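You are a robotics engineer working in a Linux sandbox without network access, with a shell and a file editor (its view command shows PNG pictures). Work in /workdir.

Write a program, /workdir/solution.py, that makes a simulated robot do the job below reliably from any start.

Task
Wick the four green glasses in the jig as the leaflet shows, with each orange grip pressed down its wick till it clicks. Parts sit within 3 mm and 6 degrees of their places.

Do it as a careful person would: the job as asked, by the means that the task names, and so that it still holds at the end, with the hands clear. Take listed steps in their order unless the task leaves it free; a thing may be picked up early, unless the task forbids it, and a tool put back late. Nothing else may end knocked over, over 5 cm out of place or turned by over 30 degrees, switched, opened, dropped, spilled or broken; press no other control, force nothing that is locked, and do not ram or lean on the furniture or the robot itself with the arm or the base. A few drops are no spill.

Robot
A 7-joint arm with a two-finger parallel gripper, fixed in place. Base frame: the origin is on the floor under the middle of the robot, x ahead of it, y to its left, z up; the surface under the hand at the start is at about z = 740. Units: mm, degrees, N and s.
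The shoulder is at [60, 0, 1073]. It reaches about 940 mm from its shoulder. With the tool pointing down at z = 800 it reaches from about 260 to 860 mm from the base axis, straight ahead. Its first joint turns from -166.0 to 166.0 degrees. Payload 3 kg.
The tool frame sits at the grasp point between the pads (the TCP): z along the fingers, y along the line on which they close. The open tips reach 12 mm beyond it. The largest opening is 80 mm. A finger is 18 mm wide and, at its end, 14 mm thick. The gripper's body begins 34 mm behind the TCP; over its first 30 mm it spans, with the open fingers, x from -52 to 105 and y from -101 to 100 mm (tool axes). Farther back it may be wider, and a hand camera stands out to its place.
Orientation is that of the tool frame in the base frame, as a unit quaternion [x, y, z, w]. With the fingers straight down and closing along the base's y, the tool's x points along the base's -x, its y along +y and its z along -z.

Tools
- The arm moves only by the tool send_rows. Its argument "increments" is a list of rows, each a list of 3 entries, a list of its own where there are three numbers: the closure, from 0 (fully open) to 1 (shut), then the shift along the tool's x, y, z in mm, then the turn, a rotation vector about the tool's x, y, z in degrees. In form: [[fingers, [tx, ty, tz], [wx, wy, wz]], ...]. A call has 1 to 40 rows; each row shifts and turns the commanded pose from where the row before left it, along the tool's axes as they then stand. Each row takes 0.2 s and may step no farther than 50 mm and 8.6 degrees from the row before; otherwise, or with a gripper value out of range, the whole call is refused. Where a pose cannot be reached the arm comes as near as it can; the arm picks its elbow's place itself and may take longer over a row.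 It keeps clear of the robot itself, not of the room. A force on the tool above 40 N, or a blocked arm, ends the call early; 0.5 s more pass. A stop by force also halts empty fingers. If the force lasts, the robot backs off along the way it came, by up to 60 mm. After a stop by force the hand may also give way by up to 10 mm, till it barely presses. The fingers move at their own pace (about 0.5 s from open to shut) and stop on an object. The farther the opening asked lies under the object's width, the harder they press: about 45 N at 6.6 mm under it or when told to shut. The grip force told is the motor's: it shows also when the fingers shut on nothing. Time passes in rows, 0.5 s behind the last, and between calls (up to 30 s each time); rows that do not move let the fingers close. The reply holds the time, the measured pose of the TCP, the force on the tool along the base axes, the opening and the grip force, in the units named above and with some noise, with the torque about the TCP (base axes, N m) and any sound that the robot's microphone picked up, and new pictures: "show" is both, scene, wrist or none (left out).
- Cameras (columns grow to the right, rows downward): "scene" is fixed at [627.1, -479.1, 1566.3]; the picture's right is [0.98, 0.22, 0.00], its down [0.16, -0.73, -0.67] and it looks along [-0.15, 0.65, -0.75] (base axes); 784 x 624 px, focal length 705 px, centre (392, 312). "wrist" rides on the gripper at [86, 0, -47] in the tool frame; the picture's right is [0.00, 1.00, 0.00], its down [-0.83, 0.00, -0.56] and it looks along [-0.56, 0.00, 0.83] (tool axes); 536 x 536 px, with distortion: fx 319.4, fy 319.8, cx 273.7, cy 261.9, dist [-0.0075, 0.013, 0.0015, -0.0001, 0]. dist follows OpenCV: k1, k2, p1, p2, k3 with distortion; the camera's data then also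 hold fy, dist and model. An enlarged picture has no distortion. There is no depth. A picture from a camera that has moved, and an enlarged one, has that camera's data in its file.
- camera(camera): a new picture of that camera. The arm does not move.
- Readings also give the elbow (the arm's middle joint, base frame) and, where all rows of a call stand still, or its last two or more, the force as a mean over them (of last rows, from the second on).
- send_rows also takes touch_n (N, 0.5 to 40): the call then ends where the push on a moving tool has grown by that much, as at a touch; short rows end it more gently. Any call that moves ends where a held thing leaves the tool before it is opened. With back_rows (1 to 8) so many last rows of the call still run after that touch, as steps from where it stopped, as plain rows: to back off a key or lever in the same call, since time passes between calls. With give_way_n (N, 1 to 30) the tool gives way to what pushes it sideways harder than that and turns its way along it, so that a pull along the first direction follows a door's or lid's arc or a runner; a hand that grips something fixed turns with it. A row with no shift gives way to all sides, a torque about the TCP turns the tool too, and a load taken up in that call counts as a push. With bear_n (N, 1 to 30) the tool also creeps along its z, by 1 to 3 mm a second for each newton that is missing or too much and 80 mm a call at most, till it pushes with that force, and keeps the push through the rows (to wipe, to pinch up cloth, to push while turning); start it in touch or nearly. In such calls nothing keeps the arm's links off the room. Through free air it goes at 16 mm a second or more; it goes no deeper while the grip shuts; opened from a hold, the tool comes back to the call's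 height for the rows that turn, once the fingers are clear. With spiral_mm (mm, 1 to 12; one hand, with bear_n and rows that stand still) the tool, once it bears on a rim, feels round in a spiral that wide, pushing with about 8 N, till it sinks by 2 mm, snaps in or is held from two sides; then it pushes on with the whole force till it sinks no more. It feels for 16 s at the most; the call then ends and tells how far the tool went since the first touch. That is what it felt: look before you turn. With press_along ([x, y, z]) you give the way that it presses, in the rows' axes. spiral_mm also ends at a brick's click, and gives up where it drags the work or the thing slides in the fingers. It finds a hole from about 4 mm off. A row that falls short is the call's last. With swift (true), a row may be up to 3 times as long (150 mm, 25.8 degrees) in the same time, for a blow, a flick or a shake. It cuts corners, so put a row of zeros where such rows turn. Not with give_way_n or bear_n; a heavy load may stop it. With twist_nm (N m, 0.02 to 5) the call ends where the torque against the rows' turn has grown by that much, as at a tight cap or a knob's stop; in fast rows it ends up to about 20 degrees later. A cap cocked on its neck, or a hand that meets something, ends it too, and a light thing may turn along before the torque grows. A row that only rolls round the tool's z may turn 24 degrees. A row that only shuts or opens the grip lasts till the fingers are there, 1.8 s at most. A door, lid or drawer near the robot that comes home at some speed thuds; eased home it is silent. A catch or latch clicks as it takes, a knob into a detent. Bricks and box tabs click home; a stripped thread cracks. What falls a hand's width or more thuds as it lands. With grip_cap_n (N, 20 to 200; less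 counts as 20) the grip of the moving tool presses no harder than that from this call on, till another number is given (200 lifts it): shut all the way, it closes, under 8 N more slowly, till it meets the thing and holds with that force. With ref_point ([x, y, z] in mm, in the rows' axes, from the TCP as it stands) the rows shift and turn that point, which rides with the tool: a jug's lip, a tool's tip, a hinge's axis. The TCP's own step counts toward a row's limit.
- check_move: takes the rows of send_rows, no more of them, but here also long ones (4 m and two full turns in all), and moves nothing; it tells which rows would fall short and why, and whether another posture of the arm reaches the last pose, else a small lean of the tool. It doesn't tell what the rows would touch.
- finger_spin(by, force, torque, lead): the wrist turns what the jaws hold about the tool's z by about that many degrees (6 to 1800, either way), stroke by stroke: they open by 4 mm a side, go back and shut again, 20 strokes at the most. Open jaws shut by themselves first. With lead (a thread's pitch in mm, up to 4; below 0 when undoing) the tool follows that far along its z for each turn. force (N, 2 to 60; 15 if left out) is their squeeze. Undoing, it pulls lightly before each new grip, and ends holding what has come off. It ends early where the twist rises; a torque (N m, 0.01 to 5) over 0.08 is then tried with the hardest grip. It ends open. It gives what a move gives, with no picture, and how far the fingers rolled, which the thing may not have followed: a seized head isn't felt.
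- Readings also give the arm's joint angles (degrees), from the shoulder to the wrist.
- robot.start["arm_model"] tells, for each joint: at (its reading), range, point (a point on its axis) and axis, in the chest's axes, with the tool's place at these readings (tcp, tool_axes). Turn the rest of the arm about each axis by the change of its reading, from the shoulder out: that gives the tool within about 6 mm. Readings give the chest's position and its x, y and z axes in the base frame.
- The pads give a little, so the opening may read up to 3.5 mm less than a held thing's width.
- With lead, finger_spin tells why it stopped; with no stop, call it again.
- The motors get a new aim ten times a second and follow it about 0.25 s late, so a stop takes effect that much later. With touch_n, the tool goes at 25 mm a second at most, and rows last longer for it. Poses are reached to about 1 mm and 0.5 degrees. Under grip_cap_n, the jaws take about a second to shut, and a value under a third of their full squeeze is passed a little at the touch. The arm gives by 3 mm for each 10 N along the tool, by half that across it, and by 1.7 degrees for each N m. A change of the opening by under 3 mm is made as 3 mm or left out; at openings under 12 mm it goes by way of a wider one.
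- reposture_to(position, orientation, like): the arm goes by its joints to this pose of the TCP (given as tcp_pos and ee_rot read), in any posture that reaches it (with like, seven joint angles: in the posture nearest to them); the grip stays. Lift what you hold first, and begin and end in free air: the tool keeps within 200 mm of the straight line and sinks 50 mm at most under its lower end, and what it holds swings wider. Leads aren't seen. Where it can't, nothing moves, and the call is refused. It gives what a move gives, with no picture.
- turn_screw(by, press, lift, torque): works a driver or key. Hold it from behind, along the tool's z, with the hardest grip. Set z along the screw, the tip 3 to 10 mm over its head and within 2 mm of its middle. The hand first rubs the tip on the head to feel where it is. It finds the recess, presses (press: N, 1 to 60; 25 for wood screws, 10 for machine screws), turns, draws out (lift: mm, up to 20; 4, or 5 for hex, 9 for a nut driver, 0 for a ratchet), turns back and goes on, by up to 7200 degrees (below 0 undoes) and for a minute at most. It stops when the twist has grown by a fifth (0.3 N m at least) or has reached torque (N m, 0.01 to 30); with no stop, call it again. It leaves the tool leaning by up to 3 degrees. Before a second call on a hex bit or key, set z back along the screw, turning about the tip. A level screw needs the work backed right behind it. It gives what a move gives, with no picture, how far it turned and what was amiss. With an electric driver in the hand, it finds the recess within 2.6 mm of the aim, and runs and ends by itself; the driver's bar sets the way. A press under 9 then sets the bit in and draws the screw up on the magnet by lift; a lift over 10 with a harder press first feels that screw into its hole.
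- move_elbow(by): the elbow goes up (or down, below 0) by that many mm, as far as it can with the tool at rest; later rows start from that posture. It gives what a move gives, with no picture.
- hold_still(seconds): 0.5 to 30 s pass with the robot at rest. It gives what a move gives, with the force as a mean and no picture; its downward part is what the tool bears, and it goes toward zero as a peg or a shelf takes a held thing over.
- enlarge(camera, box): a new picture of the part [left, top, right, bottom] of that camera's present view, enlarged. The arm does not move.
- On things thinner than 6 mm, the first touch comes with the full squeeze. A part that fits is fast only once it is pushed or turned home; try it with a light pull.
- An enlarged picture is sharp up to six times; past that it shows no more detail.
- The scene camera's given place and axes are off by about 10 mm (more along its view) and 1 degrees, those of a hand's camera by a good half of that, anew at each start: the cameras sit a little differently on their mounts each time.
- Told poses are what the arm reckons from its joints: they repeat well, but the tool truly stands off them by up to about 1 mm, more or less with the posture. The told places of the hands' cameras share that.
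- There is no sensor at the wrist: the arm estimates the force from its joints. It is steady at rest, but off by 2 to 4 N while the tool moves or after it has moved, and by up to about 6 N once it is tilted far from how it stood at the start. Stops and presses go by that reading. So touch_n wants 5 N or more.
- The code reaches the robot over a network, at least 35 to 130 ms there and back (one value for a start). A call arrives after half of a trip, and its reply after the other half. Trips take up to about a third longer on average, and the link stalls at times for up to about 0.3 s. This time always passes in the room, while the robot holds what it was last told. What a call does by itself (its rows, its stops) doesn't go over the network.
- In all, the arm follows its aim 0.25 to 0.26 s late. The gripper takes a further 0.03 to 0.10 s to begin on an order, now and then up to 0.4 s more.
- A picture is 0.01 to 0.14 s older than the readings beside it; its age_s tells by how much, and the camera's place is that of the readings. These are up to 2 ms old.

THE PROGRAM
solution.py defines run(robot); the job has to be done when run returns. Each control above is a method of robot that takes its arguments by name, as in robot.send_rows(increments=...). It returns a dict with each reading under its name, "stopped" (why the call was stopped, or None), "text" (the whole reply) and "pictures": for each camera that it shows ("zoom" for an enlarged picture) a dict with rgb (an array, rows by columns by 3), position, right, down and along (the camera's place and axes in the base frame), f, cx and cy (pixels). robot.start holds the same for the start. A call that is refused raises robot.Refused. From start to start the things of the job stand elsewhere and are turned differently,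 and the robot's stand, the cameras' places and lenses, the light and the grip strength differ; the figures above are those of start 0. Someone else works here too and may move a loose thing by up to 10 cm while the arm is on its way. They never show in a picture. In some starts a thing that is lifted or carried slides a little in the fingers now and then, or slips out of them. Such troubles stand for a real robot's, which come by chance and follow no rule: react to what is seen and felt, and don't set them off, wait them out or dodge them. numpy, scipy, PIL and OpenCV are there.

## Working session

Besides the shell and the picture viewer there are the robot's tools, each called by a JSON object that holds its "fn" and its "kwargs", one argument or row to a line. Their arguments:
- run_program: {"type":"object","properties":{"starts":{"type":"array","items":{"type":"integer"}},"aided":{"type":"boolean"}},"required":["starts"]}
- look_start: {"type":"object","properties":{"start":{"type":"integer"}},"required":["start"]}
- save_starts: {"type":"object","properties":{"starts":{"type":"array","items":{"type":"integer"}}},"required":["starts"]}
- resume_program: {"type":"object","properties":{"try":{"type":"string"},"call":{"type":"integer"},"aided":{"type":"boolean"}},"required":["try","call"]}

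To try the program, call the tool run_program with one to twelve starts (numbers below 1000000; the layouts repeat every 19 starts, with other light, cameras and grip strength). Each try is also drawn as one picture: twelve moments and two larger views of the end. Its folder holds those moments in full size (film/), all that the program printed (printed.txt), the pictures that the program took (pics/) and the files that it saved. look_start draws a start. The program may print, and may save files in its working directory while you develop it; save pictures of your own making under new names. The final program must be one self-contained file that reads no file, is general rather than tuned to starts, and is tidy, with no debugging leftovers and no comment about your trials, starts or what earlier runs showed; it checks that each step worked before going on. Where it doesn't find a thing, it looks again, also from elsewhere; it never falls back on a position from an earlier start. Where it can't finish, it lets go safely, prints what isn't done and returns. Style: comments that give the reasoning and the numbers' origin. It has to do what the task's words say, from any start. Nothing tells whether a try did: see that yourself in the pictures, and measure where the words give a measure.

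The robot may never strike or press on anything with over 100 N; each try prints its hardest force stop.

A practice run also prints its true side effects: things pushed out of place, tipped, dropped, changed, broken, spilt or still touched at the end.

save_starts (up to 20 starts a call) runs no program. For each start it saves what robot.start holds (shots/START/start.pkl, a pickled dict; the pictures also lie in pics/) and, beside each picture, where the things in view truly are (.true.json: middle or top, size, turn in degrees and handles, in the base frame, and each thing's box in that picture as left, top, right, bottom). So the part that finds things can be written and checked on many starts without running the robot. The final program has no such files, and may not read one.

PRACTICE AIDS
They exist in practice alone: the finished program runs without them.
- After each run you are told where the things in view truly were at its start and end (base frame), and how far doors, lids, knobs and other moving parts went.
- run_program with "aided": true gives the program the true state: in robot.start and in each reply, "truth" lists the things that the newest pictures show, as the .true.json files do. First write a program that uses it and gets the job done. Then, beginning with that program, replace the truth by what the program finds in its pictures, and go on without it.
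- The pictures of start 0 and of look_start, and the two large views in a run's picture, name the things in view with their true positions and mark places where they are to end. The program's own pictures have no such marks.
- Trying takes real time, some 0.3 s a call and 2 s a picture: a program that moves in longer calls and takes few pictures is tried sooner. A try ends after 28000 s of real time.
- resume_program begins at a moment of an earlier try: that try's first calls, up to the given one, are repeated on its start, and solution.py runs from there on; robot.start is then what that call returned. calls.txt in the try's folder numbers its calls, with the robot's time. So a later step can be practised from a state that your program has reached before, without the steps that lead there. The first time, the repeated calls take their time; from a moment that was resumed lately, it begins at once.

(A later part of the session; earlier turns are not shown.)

```bash
cd /workdir && ls && wc -l src/*.py && cat src/00_head.py src/10_geom.py src/15_shapes.py
```

```text
build.py
dev
devlib.py
exp
mont.py
pics
runs
shots
solution.py
src
start0
    9 src/00_head.py
   85 src/10_geom.py
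  108 src/15_shapes.py
  125 src/20_view.py
  226 src/25_fit.py
  119 src/30_arm.py
  182 src/40_bench.py
  192 src/50_plan.py
  374 src/60_job.py
 1420 total
"""Wick four candle glasses in their jig."""
import itertools

import cv2
import numpy as np
from scipy import ndimage
from scipy.optimize import least_squares
from scipy.spatial import cKDTree
from scipy.spatial.transform import Rotation
# ---------------------------------------------------------------- poses (4 x 4, mm and degrees)

UP = np.array([0., 0., 1.])


def unit(v):
    return np.asarray(v, float) / np.linalg.norm(v)


def turn(rotvec):
    return Rotation.from_rotvec(np.asarray(rotvec, float), degrees=True).as_matrix()


def turn_of(R):
    return Rotation.from_matrix(R).as_rotvec(degrees=True)


def pose(p=(0, 0, 0), R=None):
    T = np.eye(4)
    T[:3, 3] = p
    if R is not None:
        T[:3, :3] = R
    return T


def inv(T):
    return pose(-T[:3, :3].T @ T[:3, 3], T[:3, :3].T)


def apply(T, points):
    return np.asarray(points, float) @ T[:3, :3].T + T[:3, 3]


def shifted(T, by):
    return pose(T[:3, 3] + by, T[:3, :3])


def flat(p, yaw):
    """Pose of something that stands upright at p."""
    return pose(p, turn([0, 0, yaw]))


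def heading(v):
    return float(np.degrees(np.arctan2(v[1], v[0])))


def level(yaw):
    """The horizontal unit vector with that heading."""
    return np.array([np.cos(np.radians(yaw)), np.sin(np.radians(yaw)), 0.])


def wrap(angle):
    return (angle + 180.) % 360. - 180.


def angle_between(a, b):
    return float(np.degrees(np.arccos(np.clip(unit(a) @ unit(b), -1, 1))))


def swing(a, b):
    """The least turn that takes direction a to direction b."""
    axis = np.cross(a, b)
    if np.linalg.norm(axis) < 1e-9:
        axis = np.cross(a, [.6, .48, .64])
    return turn(unit(axis) * angle_between(a, b))


def hand(yaw, pitch=0., roll=0.):
    """Tool axes: fingers down, camera looking towards yaw. Pitch above 0 lifts the camera's side."""
    return turn([0, 0, yaw]) @ np.diag([-1., 1., -1.]) @ turn([0, pitch, 0]) @ turn([roll, 0, 0])


def hand_angles(R):
    """Yaw, pitch and roll as hand() takes them."""
    yaw, pitch, roll = Rotation.from_matrix(R @ np.diag([-1., 1., -1.])).as_euler('ZYX', degrees=True)
    return yaw, pitch, -roll


def ring(radius, z, n=48):
    a = np.linspace(0, 2 * np.pi, n, endpoint=False)
    return np.stack([radius * np.cos(a), radius * np.sin(a), np.full(n, float(z))], 1)


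def corners(low, high):
    return np.array(list(itertools.product(*zip(low, high))), float)
# ---------------------------------------------------------------- the kit and the hand
# Sizes in mm, measured on the kit. A thing's origin is the middle of its underside, z is its up.

def ramp(x, zero, one):
    return np.clip((x - zero) / (one - zero), 0, 1)


def drum(radius, low, high, top_radius=None):
    return np.vstack([ring(radius, low), ring(top_radius or radius, high)])


def block(length, width, low, high):
    return corners((-length / 2, -width / 2, low), (length / 2, width / 2, high))


class Kind:
    """A sort of thing: its convex pieces, its mouths and measures of a pixel's tones.

    A mouth is (middle, radius, 1 on top or -1 below, -1 if darker than its rim or 1 if lighter).
    looks (or else also) rises by 1 or more across a clear edge into it; stands_out tells it from all else (0 to 1).
    """

    def __init__(self, name, size, pieces, looks, mouths=(), stands_out=None, also=None, faint_below=-1.):
        self.name, self.size, self.pieces, self.mouths = name, size, pieces, mouths
        self.looks, self.stands_out, self.also = looks, stands_out or looks, also
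        self.faint_below = faint_below        # its outline is often unseen below this height
        self.round = size[0] == size[1]
        self.middle = np.array([0, 0, size[2] / 2])
        self.boxes = np.array([(piece.min(0), piece.max(0)) for piece in pieces])
        self.skin = np.vstack([skin_of(piece) for piece in pieces])


def skin_of(piece, gap=3.5):
    """Points on the surface of a block or drum, for clearance checks."""
    low, high = piece.min(0), piece.max(0)
    gap = max(gap, (high - low).max() / 70)
    axes = [np.linspace(a, b, int(np.ceil((b - a) / gap)) + 1) for a, b in zip(low, high)]
    grid = np.stack(np.meshgrid(*axes, indexing='ij'), -1).reshape(-1, 3)
    if len(piece) == 8:
        return grid[((grid == low) | (grid == high)).any(1)]
    lids = grid[((grid[:, 2] == low[2]) | (grid[:, 2] == high[2])) & (np.hypot(grid[:, 0], grid[:, 1]) < high[0])]
    return np.vstack([lids] + [ring(high[0], z, max(6, int(7 * high[0] / gap))) for z in axes[2]])


POCKETS = 82. * np.array([-1.5, -.5, .5, 1.5])      # along the jig
STAND_HOLES = 44. * np.array([-1.5, -.5, .5, 1.5])
STAND_FLOOR = 6.                                    # where a wick's tab rests in the stand
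BAR_STEP = 5.                                       # the step under a bar, which drops into the glass

# Tones are natural logs against the grey board: red = R/G, blue = B/G, light = G. The limits lie
# about half way between each material and its neighbours (red, blue, light):
# jig .5 -.3 -.3; stand .35 -.5 .5; bar .13 -.3 .8; grip .65 -1.3 .3; table .13 0 .4; mat -.4 0 .3.
BOARD = Kind('board', (800, 330, 12), [block(800, 330, 11.9, 12)],
             lambda red, blue, light: -(light / 2 + 3 * abs(red + .03)) / .3,
             stands_out=lambda red, blue, light: ramp(light / 2 + 3 * abs(red + .03), .8, -.1))
JIG = Kind('jig', (345, 85, 28), [block(345, 85, 2, 28)],
           lambda red, blue, light: ramp(red, .15, .35) * ramp(light, .7, .3) * ramp(blue, -.9, -.6),
           [((x, 0, 26), 26, 1, -1) for x in POCKETS])
STAND = Kind('stand', (180, 42, 32), [block(180, 42, 0, 32)],
             lambda red, blue, light: ramp(red, .1, .25) * ramp(blue, -.15, -.35) * ramp(light, -.7, -.3),
             [((x, 0, 31), 8.7, 1, -1) for x in STAND_HOLES])
LEAFLET = Kind('leaflet', (420, 2, 300), [block(424, 2, 0, 300)], None)         # an A3 sheet on a card
# Glass takes red and light away from whatever lies behind it, but where it is seen at a graze it mirrors the board.
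GLASS = Kind('glass', (52, 52, 62), [drum(25, 0, 62, 26)],
             lambda red, blue, light: -(light + red) / .15,
             [((0, 0, 62), 26, 1, 1), ((0, 0, 62), 23, 1, 1)],
             stands_out=lambda red, blue, light: ramp(red, -.1, -.3) * ramp(light, .15, -.15),
             also=lambda red, blue, light: -np.sqrt(red ** 2 + blue ** 2 + (light + .2) ** 2 / 4) / .15, faint_below=40.)
WICK = Kind('wick', (15, 15, 95), [drum(1.5, 4, 92), drum(7.5, 0, 1), drum(1.5, 92, 95, .7)],
            lambda red, blue, light: (light + blue) / .25)
BAR = Kind('bar', (72, 16, 14),
           [block(72, 16, BAR_STEP, 14), np.vstack([block(41, 15.5, 0, 5)[1::2], block(38, 13, 0, 5)[::2]])],
           lambda red, blue, light: ramp(blue, -.06, -.18) * ramp(red, -.08, 0) * ramp(red + blue, .1, -.03)
           * ramp(red, .55, .42) * ramp(light, -1.2, -.5),
           [((0, 0, 14), 2.1, 1, -1), ((0, 0, 0), 5.7, -1, -1)])
GRIP = Kind('grip', (15, 15, 16), [drum(7.5, 0, 16)],
            lambda red, blue, light: ramp(red - blue, .6, 1.4),
            [((0, 0, 16), 1.7, 1, -1), ((0, 0, 0), 5.2, -1, -1)])

# How high each part's underside ends above the jig's, in the leaflet's order: the pocket's floor,
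# the recess in the glass's floor, the glass's rim less the bar's step, the bar's top.
SEATS = {GLASS: 14., WICK: 21., BAR: 71., GRIP: 85.}

TIP = 12.      # the fingertips' reach beyond the TCP
OPEN = 80.     # the widest opening
PAD = np.array([0., 0., 3.])       # the middle of the pads, which are 18 mm square


def finger_boxes(opening):
    """Low and high corners in the tool's axes: each finger's pad, slanting neck and root."""
    half = opening / 2
    one = np.array([[(-9, half, -6), (9, half + 14, TIP)],
                    [(-10, half, -15), (10, half + 20, -6)],
                    [(-11, half, -34), (11, half + 26, -15)]], float)
    other = one * [1, -1, 1]
    other[:, :, 1] = other[:, ::-1, 1]
    return np.vstack([one, other])


# The rest of the hand, measured in the scene camera: palm, housing, the box on its back,
# the camera and its stalk, the flange with its handle, the wrist.
BODY_BOXES = np.array([[(-21, -103, -60), (21, 103, -34)],
                       [(-28, -103, -118), (28, 103, -60)],
                       [(-56, -18, -85), (-20, 18, -45)],
                       [(73, -15, -88), (112, 15, -49)],
                       [(20, -8, -104), (80, 8, -66)],
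                       [(-50, -105, -160), (50, 105, -110)],
                       [(-60, -60, -300), (60, 60, -160)]], float)
```

```bash
cd /workdir && cat src/20_view.py src/25_fit.py
```

```text
# ---------------------------------------------------------------- pictures

class View:
    """An enlarged (so undistorted) hand-camera picture and the place it was taken from."""

    def __init__(self, picture, eye, opening):
        self.rgb, self.eye_unit, self.opening = picture['rgb'], eye, opening
        self.f = float(picture['f'])
        # The told centre counts from the picture's corner; arrays count from the first pixel's middle.
        self.centre = np.array([picture['cx'], picture['cy']], float) - .5
        self.told = camera_pose(picture)
        self.tool = self.told @ inv(eye.told_mount)
        self.update()

    def update(self):
        """Take over the camera's latest calibration."""
        self.pose = self.told @ self.eye_unit.fix
        self.eye = self.pose[:3, 3]
        self.smooth = cv2.GaussianBlur(self.rgb.astype(np.float32), (0, 0), .8)
        log = np.log(self.smooth + 4) - np.log(self.eye_unit.grey + 4).astype(np.float32)
        self.tones = (log[..., 0] - log[..., 1], log[..., 2] - log[..., 1], log[..., 1])
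        self.maps = {}

    def rated(self, measure):
        """The picture under one of a kind's measures."""
        if measure not in self.maps:
            self.maps[measure] = measure(*self.tones).astype(np.float32)
        return self.maps[measure]

    def scale(self, points):
        """Millimetres per pixel at these points."""
        return np.maximum((np.asarray(points, float) - self.eye) @ self.pose[:3, 2], 1.) / self.f

    def pixels(self, points):
        c = (np.asarray(points, float) - self.eye) @ self.pose[:3, :3]
        return self.centre + self.f * c[..., :2] / np.maximum(c[..., 2:], 1.)

    def rays(self, pixels):
        d = (np.asarray(pixels, float) - self.centre) / self.f
        return np.concatenate([d, np.ones_like(d[..., :1])], -1) @ self.pose[:3, :3].T

    def sees(self, points, blockers=(), border=2.):
        """Which points lie in the picture, hidden neither by the fingers nor by a blocker's box."""
        points = np.asarray(points, float)
        px = self.pixels(points)
        seen = ((px >= border) & (px <= np.array(self.rgb.shape[1::-1]) - 1 - border)).all(-1)
        fingers = finger_boxes(self.opening) + np.array([[-1.], [1.]]) * .7
        seen[seen] = in_sight(self.eye, points[seen], [(self.tool, np.vstack([fingers, BODY_BOXES[:1]])), *blockers])
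        return seen


def in_sight(eye, points, blockers):
    """Which points no box hides from the eye. A blocker is a pose and its boxes."""
    free = np.ones(len(points), bool)
    for T, boxes in blockers:
        start, way = apply(inv(T), eye), (points - eye) @ T[:3, :3]
        way[way == 0] = 1e-9
        for low, high in boxes:
            a, b = (low - start) / way, (high - start) / way
            enter, leave = np.minimum(a, b).max(-1), np.maximum(a, b).min(-1)
            free &= ~((enter < leave) & (enter < 1) & (leave > 0))
    return free


def camera_pose(picture):
    u, _, vt = np.linalg.svd(np.array([picture['right'], picture['down'], picture['along']], float).T)
    return pose(picture['position'], u @ vt)


def sample(image, pixels):
    pixels = np.asarray(pixels, np.float32)
    return cv2.remap(image, pixels[..., 0], pixels[..., 1], cv2.INTER_LINEAR, borderMode=cv2.BORDER_REPLICATE)


def calibrate(views):
    """How the hand camera truly sits against its told place, and the scene points that tell it.

    Rays to the same detail from two poses have to meet. The unknowns are the mount's six errors and,
    held near zero, each view's own six (the arm's reckoning: about 0.3 mm and 0.04 degrees).
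    """
    sift = cv2.SIFT_create(1500, contrastThreshold=.015)
    found = []
    for view in views:
        keys, marks = sift.detectAndCompute(cv2.cvtColor(view.rgb, cv2.COLOR_RGB2GRAY), None)
        # OpenCV's SIFT reports places a quarter of a pixel too far right and down.
        d = (np.array([key.pt for key in keys]).reshape(-1, 2) - .25 - view.centre) / view.f
        found.append((np.column_stack([d, np.ones(len(d))]), marks))
    rows = []
    for i, j in itertools.combinations(range(len(views)), 2):
        if min(len(found[i][0]), len(found[j][0])) > 2:
            rows += [(i, j, *found[i][0][a.queryIdx], *found[j][0][a.trainIdx])
                     for a, b in cv2.BFMatcher().knnMatch(found[i][1], found[j][1], k=2)
                     if a.distance < .7 * b.distance]
    pairs = np.array(rows).reshape(-1, 8)
    told = np.array([view.told for view in views])
    spread = np.array([8.] * 3 + [.8] * 3 + ([.3] * 3 + [.04] * 3) * len(views))

    def meet(x, pairs):
        x = x.reshape(-1, 6)
        errors = np.tile(np.eye(4), (len(x), 1, 1))
        errors[:, :3, :3], errors[:, :3, 3] = turn(x[:, 3:]), x[:, :3]
        cameras = told @ errors[0] @ errors[1:]
        A, B = cameras[pairs[:, 0].astype(int)], cameras[pairs[:, 1].astype(int)]
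        a = np.einsum('nij,nj->ni', A[:, :3, :3], pairs[:, 2:5])
        b = np.einsum('nij,nj->ni', B[:, :3, :3], pairs[:, 5:8])
        base, normal = B[:, :3, 3] - A[:, :3, 3], np.cross(a, b)
        square = (normal ** 2).sum(1) + 1e-12
        far_a = (np.cross(base, b) * normal).sum(1) / square
        far_b = (np.cross(base, a) * normal).sum(1) / square
        miss = (normal * base).sum(1) / np.sqrt(square) * views[0].f / (np.hypot(far_a, far_b) + 1e-6)
        return miss, np.minimum(far_a, far_b), A[:, :3, 3] + a * far_a[:, None]

    x, good = np.zeros(len(spread)), pairs
    for limit, usual in ((18, 2.), (2, .3), (1, .25)):          # pixels
        miss, far, _ = meet(x, pairs)
        good = pairs[(abs(miss) < limit) & (far > 120) & (far < 2000)]
        if len(good) < 150:
            return None

        def cost(x):
            e = meet(x, good)[0] / usual
            return np.concatenate([np.sign(e) * np.sqrt(np.log1p(e * e)), x / spread])
        x = least_squares(cost, x, x_scale=spread, max_nfev=15).x
    miss, _, points = meet(x, good)
    return pose(x[:3], turn(x[3:6])), points[abs(miss) < .5]
# ---------------------------------------------------------------- fitting a thing's outline to pictures

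def outline(kind, T, view, count=90):
    """Points on the silhouette and round the mouths: place, outward direction in the picture, the mouth's tone or 0."""
    hulls = []
    for piece in kind.pieces:
        world = apply(T, piece)
        px = view.pixels(world)
        order = cv2.convexHull(px.astype(np.float32), returnPoints=False)[:, 0]
        hulls.append((world[order], px[order]))
    sides = [np.roll(px, -1, 0) - px for _, px in hulls]
    lengths = [np.linalg.norm(side, axis=1) + 1e-9 for side in sides]
    normals = [np.stack([side[:, 1], -side[:, 0]], 1) / n[:, None] for side, n in zip(sides, lengths)]
    gap = max(sum(n.sum() for n in lengths) / count, 1.5)
    points, outward = [], []
    for k, (world, px) in enumerate(hulls):
        ends = np.cumsum(lengths[k])
        at = np.arange(gap / 2, ends[-1], gap)
        i = np.searchsorted(ends, at)
        share = 1 - (ends[i] - at) / lengths[k][i]
        p = world[i] + (np.roll(world, -1, 0) - world)[i] * share[:, None]
        free = np.ones(len(p), bool)
        for m, (_, other) in enumerate(hulls):
            if m != k:
                beyond = (view.pixels(p) + normals[k][i])[:, None] - other
                free &= (beyond * normals[m]).sum(-1).max(1) > 0
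        points.append(p[free])
        outward.append(normals[k][i][free])
    shade = [np.zeros(len(p)) for p in points]
    for centre, radius, side, tone in kind.mouths:
        to_eye = unit(view.eye - apply(T, centre))
        if side * T[:3, 2] @ to_eye > .15 and radius / view.scale(apply(T, centre)) > 4:
            p = apply(T, ring(radius, 0, 20 if radius < 20 else 36) + centre)
            px = view.pixels(p)
            along = np.roll(px, -1, 0) - np.roll(px, 1, 0)
            n = np.stack([along[:, 1], -along[:, 0]], 1) / np.linalg.norm(along, axis=1)[:, None]
            # A light mouth shows only on its near side, against the wall behind it.
            shows = (tone < 0) | ((p - apply(T, centre)) @ to_eye > .15 * radius)
            points.append(p[shows])
            outward.append((n * np.sign((n * (px - px.mean(0))).sum(1))[:, None])[shows])
            shade.append(np.full(shows.sum(), tone))
    return np.vstack(points), np.vstack(outward), np.concatenate(shade)


def find_edges(kind, view, px, outward, tone, reach):
    """Along each outward line, the offset (pixels) of the likeliest edge and the trust in it (0 to 1).

    The thing's colours choose the edge; the plain colour step places it, since that has no bias.
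    """
    step = max(reach / 14, .7)
    half = int(np.ceil(reach / step)) + 3
    offsets = np.arange(-half, half + 1) * step
    line = px[:, None] + outward[:, None] * offsets[:, None]
    aside = outward[:, None, ::-1] * [1, -1] * max(step / 3, .8)

    def profile(image):
        return sum(sample(image, line + k * aside) for k in (-2, -1, 0, 1, 2)) / 5
    colour = profile(view.smooth)
    like = np.array([profile(view.rated(measure)) for measure in (kind.looks, kind.also) if measure])
    like = np.where(tone[:, None] == 0, like, tone[:, None] * np.log(colour.sum(-1) + 12) / .3)
    # A bright thing's hue bleeds some pixels into a dark ground, so the ground is also read farther out.
    ground = np.minimum(like, like[..., np.minimum(np.arange(len(offsets)) + int(3.5 / step), len(offsets) - 1)])
    sense = np.clip(like[..., :-6] - ground[..., 6:], 0, 1).max(0)
    change = np.linalg.norm(colour[:, 2:] - colour[:, :-2], axis=-1)
    before, here, after = change[:, 1:-3], change[:, 2:-2], change[:, 3:-1]
    trust = sense * ramp(here / (colour[:, 3:-3].mean(-1) + 30), .015, .08) * ((here >= before) & (here > after))
    score = trust * here ** .3 * np.exp(-.7 * (offsets[3:-3] / reach) ** 2)
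    best = np.arange(len(px)), score.argmax(1)
    bend = np.minimum(before[best] - 2 * here[best] + after[best], -1e-6)
    fine = np.clip((before[best] - after[best]) / (2 * bend), -.5, .5)
    return offsets[3:-3][best[1]] + fine * step, trust[best]


class Fit:
    """A pose and the share of the visible outline that has an edge where the pose puts it."""

    def __init__(self, T, support, shares, seen):
        self.T, self.support, self.shares, self.seen = T, support, shares, seen


def slide(kind, guess, views, span, blockers=(), axes=np.eye(3)[:2]):
    """The guess shifted along two axes, by up to span, to where its outline best parts the kind's look
    from the background; and how well (-1 to 1). It brings a rough guess within the reach of fit()."""
    grid = np.linspace(-span, span, 15)
    shifts = np.stack(np.meshgrid(grid, grid), -1).reshape(-1, 2) @ axes
    total, count = np.zeros(len(shifts)), 20
    for view in views:
        p, outward, tone = outline(kind, guess, view)
        use = view.sees(p, blockers)
        if use.any():
            px = view.pixels(p[use] + shifts[:, None])
            across = outward[use] * np.maximum(span / 10 / view.scale(p[use]), 1.5)[:, None]

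            def step(image):
                return np.clip(sample(image, px - across) - sample(image, px + across), -1, 1)
            edge = np.max([step(view.rated(measure)) for measure in (kind.looks, kind.also) if measure], 0)
            total += np.where(tone[use] == 0, edge, tone[use] * step(view.tones[2] / .3)).sum(1)
            count += use.sum()
    score = total / count - .02 * np.linalg.norm(shifts, axis=1) / span
    return shifted(guess, shifts[score.argmax()]), float(score.max())


def fit(kind, guess, views, reach, spread, blockers=(), axes=np.eye(3), pivot=None):
    """Move a thing from the guess until its outline lies on the edges in all views.

    reach is how far (mm) an edge is looked for at first; spread is how far the guess may be off in shift
    (mm) and turn (degrees) along the given axes, turning about the pivot (its middle if left out).
    """
    x, spread = np.zeros(6), np.asarray(spread, float)
    pivot = apply(guess, kind.middle) if pivot is None else pivot

    def moved(x):
        R = turn(axes @ x[3:])
        return pose(pivot + axes @ x[:3] - R @ pivot, R) @ guess

    def measure(T, view, reach):
        p, outward, tone = outline(kind, T, view)
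        use = view.sees(p, blockers)
        if use.sum() < 6:
            return None
        p, outward, tone = p[use], outward[use], tone[use]
        scale = view.scale(p)
        offset, trust = find_edges(kind, view, view.pixels(p), outward, tone, max(reach / scale.mean(), 3))
        # An edge is good to a pixel, and the camera's place to 0.2 mm.
        worth = np.where(apply(inv(T), p)[:, 2] < kind.faint_below, .25, 1.)
        return p, outward, offset * scale, trust, np.hypot(scale, .2), worth, use.mean()

    reaches = [reach] + [r for r in reach * .7 ** np.arange(12) if r > .7] + [.7, .7]
    for r in reaches:
        T = moved(x)
        rows, gaps, weights, limits = [], [], [], []
        for view in views:
            m = measure(T, view, r)
            if m is None:
                continue
            p, outward, gap, trust, grain, _, _ = m
            ray = (p - view.eye) @ view.pose[:3, :3]
            n = np.column_stack([outward, -(outward * ray[:, :2]).sum(1) / ray[:, 2]]) @ view.pose[:3, :3].T
            lever = np.cross(p - pivot - axes @ x[:3], n) * np.pi / 180
            rows.append(np.hstack([n @ axes, lever @ axes]))
            gaps.append(gap)
            # Neighbouring edge points err alike, so about every fourth counts.
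            weights.append(trust / np.maximum(grain, r / 8) ** 2 / 4)
            limits.append(np.maximum(grain, r / 3))
        if not rows:
            return Fit(guess, 0., [0.] * len(views), 0.)
        J, gap, weight, limit = np.vstack(rows), *map(np.concatenate, (gaps, weights, limits))
        dx = np.zeros(6)
        for _ in range(4):
            w = weight / (1 + ((gap - J @ dx) / limit) ** 2) ** 2
            dx = np.linalg.solve((J.T * w) @ J + np.diag(spread ** -2), (J.T * w) @ gap - x / spread ** 2)
        x = x + dx
    T = moved(x)
    shares, seen = [], []
    for view in views:
        m = measure(T, view, .7)
        _, _, gap, trust, grain, worth, visible = m or (0, 0, 0., 0., 1., 1., 0.)
        shares.append(float(np.average(ramp(trust, .1, .4) * ramp(abs(gap) / grain, 2.5, 1.2), weights=worth)))
        seen.append(visible)
    return Fit(T, float(np.dot(shares, seen) / max(sum(seen), 1e-6)), shares, float(sum(seen)))


class Chart:
    """A grid laid level over the work, on which views are combined as if seen from straight above."""

    def __init__(self, frame, low, high, cell):
        self.frame, self.cell = frame, cell
        x, y = np.meshgrid(np.arange(low[0], high[0], cell), np.arange(low[1], high[1], cell))
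        self.points = apply(frame, np.stack([x, y, np.zeros_like(x)], -1))

    def gather(self, views, measure, z, blockers=()):
        """The measure's mean over the views that see each cell at height z, and how many do."""
        points = self.points.copy()
        points[..., 2] = z
        total, count = np.zeros(points.shape[:2], np.float32), np.zeros(points.shape[:2], np.float32)
        for view in views:
            seen = view.sees(points, blockers)
            total += sample(view.rated(measure), view.pixels(points)) * seen
            count += seen
        return total / np.maximum(count, 1), count

    def match(self, values, seen, length, width, margin, round_=False):
        """For each cell: the best contrast of such a patch against the margin round it, and its heading."""
        n = int((np.hypot(length, width) / 2 + margin * 1.5) / self.cell) + 2
        x, y = np.meshgrid(*[np.arange(-n, n + 1) * self.cell] * 2)
        seen = (seen > 0).astype(np.float32)
        best, angles = np.full(values.shape, -1., np.float32), np.zeros(values.shape)
        for angle in [0] if round_ else np.arange(0, 180, min(15., np.degrees(width / length) / 3, 1500 / length)):
            c, s, _ = level(angle)
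            out = (np.hypot(x, y) - length / 2 if round_ else
                   np.maximum(abs(x * c + y * s) - length / 2, abs(y * c - x * s) - width / 2))
            means = []
            for area in ((out < 0) & (out > -20), (out > self.cell) & (out < self.cell + margin)):
                kernel = (area / area.sum()).astype(np.float32)
                share = cv2.filter2D(seen, -1, kernel, borderType=cv2.BORDER_CONSTANT)
                total = cv2.filter2D(values * seen, -1, kernel, borderType=cv2.BORDER_CONSTANT)
                means.append((total / np.maximum(share, .05), share))
            score = (means[0][0] - means[1][0]) * ramp(means[0][1], .2, .9) * ramp(means[1][1], .1, .4)
            angles[score > best] = angle + heading(self.frame[:3, 0])
            best = np.maximum(best, score)
        return best, angles

    def peaks(self, score, angles, least, apart, most):
        """The best cells, at least so far apart: (place, heading, score)."""
        score, found = score.copy(), []
        while len(found) < most and score.max() > least:
            at = np.unravel_index(score.argmax(), score.shape)
            found.append((self.points[at].copy(), angles[at], float(score[at])))
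            score[np.linalg.norm(self.points - self.points[at], axis=-1) < apart] = -1
        return found


def fit_held(kind, in_hand, view):
    """The part's pose in the fingers now. It can have slid in the pads' plane and turned between them."""
    tool = view.tool
    pivot, down = apply(tool, PAD), unit(tool[:3, 1] * tool[2, 1] - UP)
    plane = np.array([down, .3 * np.cross(tool[:3, 1], down)])        # it slides mostly downward

    def fitted(T, reach, shift, lean):
        return fit(kind, T, [view], reach, [shift, .7, shift, .5, lean, .5], (), tool[:3, :3], pivot)
    best = fitted(tool @ in_hand, 2, 1, 1)
    leant = [tool @ pose(PAD, turn([0, lean, 0])) @ pose(-PAD) @ in_hand for lean in range(-42, 43, 6)]
    guesses = sorted((slide(kind, T, [view], 12, axes=plane) for T in leant), key=lambda guess: -guess[1])
    other = max((fitted(T, 2.5, 1.5, 3) for T in [tool @ in_hand] + [T for T, _ in guesses[:5]]), key=lambda f: f.support)
    # A free fit always does a little better than a bound one.
    return other if other.support > best.support + .08 else best
```

```bash
cd /workdir && cat src/30_arm.py src/40_bench.py
```

```text
# ---------------------------------------------------------------- arm and eye

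class Trouble(Exception):
    """A step did not work out; the caller looks again and tries anew."""


class Arm:
    """Sends absolute poses through the robot's relative rows."""

    def __init__(self, robot):
        self.robot = robot
        self.clicks = 0
        self.note(robot.start)
        self.aim = self.tool.copy()          # what the robot is taken to be aiming at
        self.closure = float(np.clip(1 - self.width / OPEN, 0, 1))
        model = robot.start['arm_model']
        self.shoulder = np.add(robot.start['chest position'], model['point'][0])
        self.wrist_range = model['range'][6]

    def note(self, reply):
        self.reply, self.stopped = reply, reply['stopped']
        self.tool = pose(reply['tcp_pos'], Rotation.from_quat(reply['ee_rot']).as_matrix())
        self.width, self.force = reply['gripper_width'], np.array(reply['ft_force'], float)
        self.clicks += any(sound in str(reply.get('heard')) for sound in ('snap', 'click'))

    def bearing(self, p):
        return heading(np.asarray(p) - self.shoulder)

    def wound_yaw(self, T):
        """The tool's yaw, counted so that it passes through no stop of the last joint."""
        middle = self.bearing(T[:3, 3]) - np.mean(self.wrist_range)
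        return middle + wrap(hand_angles(T[:3, :3])[0] - middle)

    def reaches(self, T, slack=0.):
        """A quick test from the arm's build; check_move has the last word.

        The wrist joint lies 207 mm behind the TCP and 88 mm aside, and at most 719 mm from the shoulder.
        """
        z = T[:3, 2]
        to_shoulder = self.shoulder - (T[:3, 3] - 207 * z)
        along = to_shoulder @ z
        span = np.hypot(np.linalg.norm(to_shoulder - along * z) - 88, along)
        last_joint = self.bearing(T[:3, 3]) - self.wound_yaw(T)
        return 190 < span < 706 + slack and self.wrist_range[0] + 20 - slack < last_joint < self.wrist_range[1] - 20 + slack

    def between(self, A, B, step, turn_step=8., eased=False):
        """Poses from A (left out) to B, on a straight line and with the wrist wound the allowed way."""
        a, b = (np.array([self.wound_yaw(T), *hand_angles(T[:3, :3])[1:]]) for T in (A, B))
        sweep = abs(b - a)[0] + np.linalg.norm((b - a)[1:])
        n = max(int(np.ceil(max(np.linalg.norm(B[:3, 3] - A[:3, 3]) / step, sweep / turn_step))), 1)
        pace = np.array([.5] + [1.] * (n - 1) + [.5]) if eased and n > 1 else np.ones(n)
        return [pose(A[:3, 3] + s * (B[:3, 3] - A[:3, 3]), hand(*(a + s * (b - a))))
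                for s in np.cumsum(pace) / pace.sum()]

    def rows(self, start, poses):
        steps = [inv(A) @ B for A, B in zip([start] + poses, poses)]
        return [[self.closure, d[:3, 3].tolist(), turn_of(d[:3, :3]).tolist()] for d in steps]

    def follow(self, poses, **options):
        """Run through the poses; says whether the arm got through without a stop."""
        for k in range(0, len(poses), 40):
            part = poses[k:k + 40]
            self.note(self.robot.send_rows(increments=self.rows(self.aim, part), **options))
            self.aim = part[-1].copy()
            if self.stopped:
                self.aim = self.tool.copy()
                return False
        return True

    def move(self, *stops, step=45., still=1, **options):
        """Go straight from stop to stop, and learn from where the arm ends how its aim is off."""
        poses = []
        for A, B in zip((self.aim,) + stops, stops):
            if not np.allclose(A, B, atol=.01):
                # A still row at each stop keeps the lagging arm from cutting the corner.
                poses += self.between(A, B, step, eased=True) + [B]
        if not self.follow(poses + [stops[-1]] * (still - bool(poses)), **options):
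            return False
        # Joint friction scatters the end by some 0.4 mm, so only a part of a small error is real.
        off = self.tool[:3, 3] - self.aim[:3, 3]
        share = 1. if np.linalg.norm(off) > 2.5 else .4
        twist = turn_of(self.tool[:3, :3] @ self.aim[:3, :3].T)
        self.aim = pose(self.aim[:3, 3] + share * off, turn(share * twist) @ self.aim[:3, :3])
        return True

    def open_to(self, opening):
        self.closure = float(np.clip(1 - opening / OPEN, 0, 1))
        self.follow([self.aim.copy()])


class Eye:
    """The hand camera."""

    def __init__(self, robot, arm):
        self.robot, self.arm = robot, arm
        self.lens = robot.start['pictures']['wrist']
        self.told_mount = inv(arm.tool) @ camera_pose(self.lens)
        self.fix = np.eye(4)
        self.grey = np.array([88., 88., 80.])       # the board's usual colour, until it is measured

    @property
    def mount(self):
        return self.told_mount @ self.fix

    def look(self, points=None, margin=6.):
        """A picture of the whole view, or enlarged round the given points with a margin in mm."""
        size = np.array(self.lens['rgb'].shape[1::-1])
        side, low = size.min(), np.zeros(2)
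        if points is not None:
            c = apply(inv(self.arm.tool @ self.mount), points)
            depth = np.maximum(c[:, 2:], 20.)
            px = np.array([self.lens['cx'], self.lens['cy']]) + self.lens['f'] * c[:, :2] / depth
            # Past six times there is no more detail.
            side = int(np.clip(np.ptp(px, axis=0).max() + 2 * margin * self.lens['f'] / depth.min(), side / 6, side))
            low = np.clip((px.min(0) + px.max(0) - side) / 2, 0, size - side)
        box = [int(low[0]), int(low[1]), int(low[0]) + int(side), int(low[1]) + int(side)]
        view = View(self.robot.enlarge(camera='wrist', box=box)['pictures']['zoom'], self, self.arm.width)
        self.arm.tool = view.tool.copy()            # finer than the readings' rounded quaternion
        return view
# ---------------------------------------------------------------- what stands where

TABLE_GUESS = 740.      # the task's figure; the pictures then give the true height


class Thing:
    def __init__(self, kind, T):
        self.kind, self.T = kind, T
        self.site = None          # the pocket it has been put at

    @property
    def middle(self):
        return apply(self.T, self.kind.middle)

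    @property
    def tilt(self):
        return angle_between(self.T[:3, 2], UP)

    def corners(self):
        return apply(self.T, np.vstack(self.kind.pieces))

    def skin(self):
        return apply(self.T, self.kind.skin)

    def covers(self, points, margin=0.):
        """Which points lie over or under this level block."""
        local = apply(inv(self.T), points)
        return (abs(local[..., :2]) < np.array(self.kind.size[:2]) / 2 + margin).all(-1)

    def gaps(self, points):
        """How far the points are from it; below 0 inside."""
        local = apply(inv(self.T), points).reshape(-1, 3)
        if self.kind.round:
            local = np.column_stack([np.hypot(local[:, 0], local[:, 1]), np.zeros(len(local)), local[:, 2]])
        return box_gaps(local, self.kind.boxes).min(1).reshape(np.shape(points)[:-1])


def box_gaps(points, boxes):
    """Signed distances, points by boxes."""
    d = np.maximum(boxes[:, 0] - points[:, None], points[:, None] - boxes[:, 1])
    return np.linalg.norm(np.maximum(d, 0), axis=-1) + np.minimum(d.max(-1), 0)


def find_block(kind, views, chart, floor, z_spread):
    """The board, the jig or the stand: found on the chart by its colour and size, then fitted."""
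    score, angles = chart.match(*chart.gather(views, kind.stands_out, floor + kind.size[2]), *kind.size[:2], 12)
    # The table's own edge runs close beside the board's, so guesses to either side are tried too.
    fits = [fit(kind, flat([*p[:2], floor] + aside * level(yaw + 90), yaw), views, 10, [15, 15, z_spread, .05, .05, 4])
            for p, yaw, _ in chart.peaks(score, angles, .12, 40, 2) for aside in (0, -12, 12)]
    best = max(fits, key=lambda f: f.support, default=None)
    return Thing(kind, best.T) if best is not None and best.support > .45 else None


def find_leaflet(points, views, board):
    """The leaflet as a thing. It is the one steep plane full of detail near the board."""
    table = board.T[2, 3]
    points = points[(points[:, 2] > table + 25) & board.covers(points, 250)]
    if len(points) < 30:
        return None
    best = np.zeros(len(points), bool)
    for a, b, c in points[np.random.default_rng(0).integers(len(points), size=(400, 3))]:
        normal = np.cross(b - a, c - a)
        if np.linalg.norm(normal) > 100 and abs(unit(normal)[2]) < .8:
            near = abs((points - a) @ unit(normal)) < 2.5
            best = near if near.sum() > best.sum() else best
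    if best.sum() < 25:
        return None
    centre = points[best].mean(0)
    normal = np.linalg.svd(points[best] - centre, full_matrices=False)[2][2]
    normal *= np.sign(normal[2])
    along = unit(np.cross(UP, normal))
    up = np.cross(normal, along)
    foot = centre + up * (table - centre[2]) / up[2]
    # Its ends are where a strip along its white foot steps down to the table's tone, a sheet's width apart.
    u, n = np.arange(-460., 461., 2.), int(LEAFLET.size[0] / 2)
    strip = foot + u[:, None] * along + np.arange(6., 24., 4.)[:, None, None] * up
    total, count = np.zeros(len(u)), np.zeros(len(u))
    for view in views:
        seen = view.sees(strip)
        total += (sample(view.tones[2], view.pixels(strip)) * seen).sum(0)
        count += seen.sum(0)
    rise = ndimage.gaussian_filter1d(np.interp(u, u[count > 0], total[count > 0] / count[count > 0]), 1.5, order=1)
    inside = (points[best] - foot) @ along
    allowed = (u[:-n] < np.percentile(inside, 2) + 5) & (u[n:] > np.percentile(inside, 98) - 5)
    middle = u[np.argmax(rise[:-n] - rise[n:] + allowed)] + n
    return Thing(LEAFLET, pose(foot + middle * along, np.column_stack([along, -normal, up])))


class Bench:
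    """The board with all that stands on it and by it."""

    def __init__(self, board, jig, stand, leaflet):
        self.board, self.jig, self.stand, self.leaflet = board, jig, stand, leaflet
        self.parts = []

    def of(self, kind):
        return [part for part in self.parts if part.kind is kind]

    def at(self, kind, site):
        return next((part for part in self.of(kind) if part.site == site), None)

    def seat(self, kind, site):
        """Where that part belongs. Bars lie across the jig; the round parts may have any turn."""
        return self.jig.T @ flat((POCKETS[site], 0, SEATS[kind]), 90)

    def floor(self, points):
        """The height of the table, board, jig or stand under each point."""
        z = np.full(np.shape(points)[:-1], self.board.T[2, 3])
        for thing in (self.board, self.jig, self.stand):
            z[thing.covers(points)] = thing.T[2, 3] + thing.kind.size[2]
        for site in range(len(POCKETS)):
            seat = self.seat(GLASS, site)[:3, 3]
            z[np.linalg.norm(points[..., :2] - seat[:2], axis=-1) < 27] = seat[2]
        return z

    def rested(self, kind, R, middle):
        """The pose of a part so turned, let down at that place until it meets the floor."""
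        T = pose(middle - R @ kind.middle, R)
        skin = apply(T, kind.skin)
        return shifted(T, UP * (self.floor(skin) - skin[:, 2]).max())

    def others(self, *left_out):
        return [t for t in [self.jig, self.stand, self.leaflet] + self.parts if t not in left_out]

    def blockers(self, near, *left_out):
        """What may hide that place from the camera. Glass hides nothing."""
        return [(t.T, t.kind.boxes) for t in self.others(*left_out) if t.kind is not GLASS and t.gaps(near) < 160]

    def spot(self, kind, views):
        """Places that show the kind's colour in a patch of its size: (place, heading, score)."""
        length, width, height, cell = (40, 40, 20, 4.) if kind is GLASS else (*kind.size[:2], 10, 2.)
        # Parts can have dropped off the board, but the table ends 15 mm before its near edge.
        half = np.array(BOARD.size[:2]) / 2
        chart = Chart(self.board.T, -half - (50, 15), half + (50, 80), cell)
        z = self.floor(chart.points) + height
        values, count = chart.gather(views, kind.stands_out, z, [(self.leaflet.T, LEAFLET.boxes)])
        if kind is BAR:             # the stand is of much the same wood
            count[self.stand.covers(chart.points, 5)] = 0
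        chart.points[..., 2] = z
        return chart.peaks(*chart.match(values, count, length, width, width / 3, kind.round), .2, .9 * width, 12)

    def propped(self, part):
        """Whether the part stands on a step or touches something, so that it could rest at a slant."""
        skin = part.skin()
        foot = skin[skin[:, 2] < skin[:, 2].min() + 16]
        return np.ptp(self.floor(foot)) > 3 or any(thing.gaps(skin).min() < 2 for thing in self.others()
                                                   if np.linalg.norm(thing.middle - part.middle) > 6)

    def make_out(self, kind, place, yaw, views, blockers, upright_only=False):
        """The best fit of a part at about that place: upright if that fits well, else however it may rest."""
        span = 6 + kind.size[2] / 3

        def guess(R):
            T, score = slide(kind, self.rested(kind, R, place), views, span, blockers)
            return score, self.rested(kind, R, apply(T, kind.middle))

        def bound(T):
            return fit(kind, T, views, span / 3, [6, 6, 1.2, .3, .3, 10], blockers)

        def free(T):
            f = fit(kind, T, views, span / 3, [6, 6, 7, 12, 12, 10], blockers)
            part = Thing(kind, f.T)
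            if self.propped(part):
                return f
            # On a flat floor it can only stand, lie or stand on its head.
            R = f.T[:3, :3]
            face = R[2] * (abs(R[2]) == abs(R[2]).max()) if not kind.round or abs(R[2, 2]) > .7 else R[2] * (1, 1, 0)
            return bound(self.rested(kind, swing(R @ face, UP) @ R, part.middle))
        upright = turn([0, 0, yaw])
        best = bound(guess(upright)[1])
        if best.support < SURE and not upright_only:
            leans = {GLASS: (0, 22, 90), BAR: (0, 90, 180), GRIP: (0, 90, 180)}[kind]
            turns = [turn(tilt * level(yaw + a)) @ upright for tilt in leans
                     for a in (range(0, 360, 30 if kind.round else 180) if tilt % 180 else [0])]
            guesses = sorted(map(guess, turns), key=lambda g: -g[0])[:6]
            other = max((free(T) for _, T in guesses), key=lambda f: f.support)
            # A free fit always does a little better than a bound one.
            best = other if other.support > best.support + .06 else best
        return best


SURE, FAIR = .8, .55        # outline support: no need to look further; a thing is there
```

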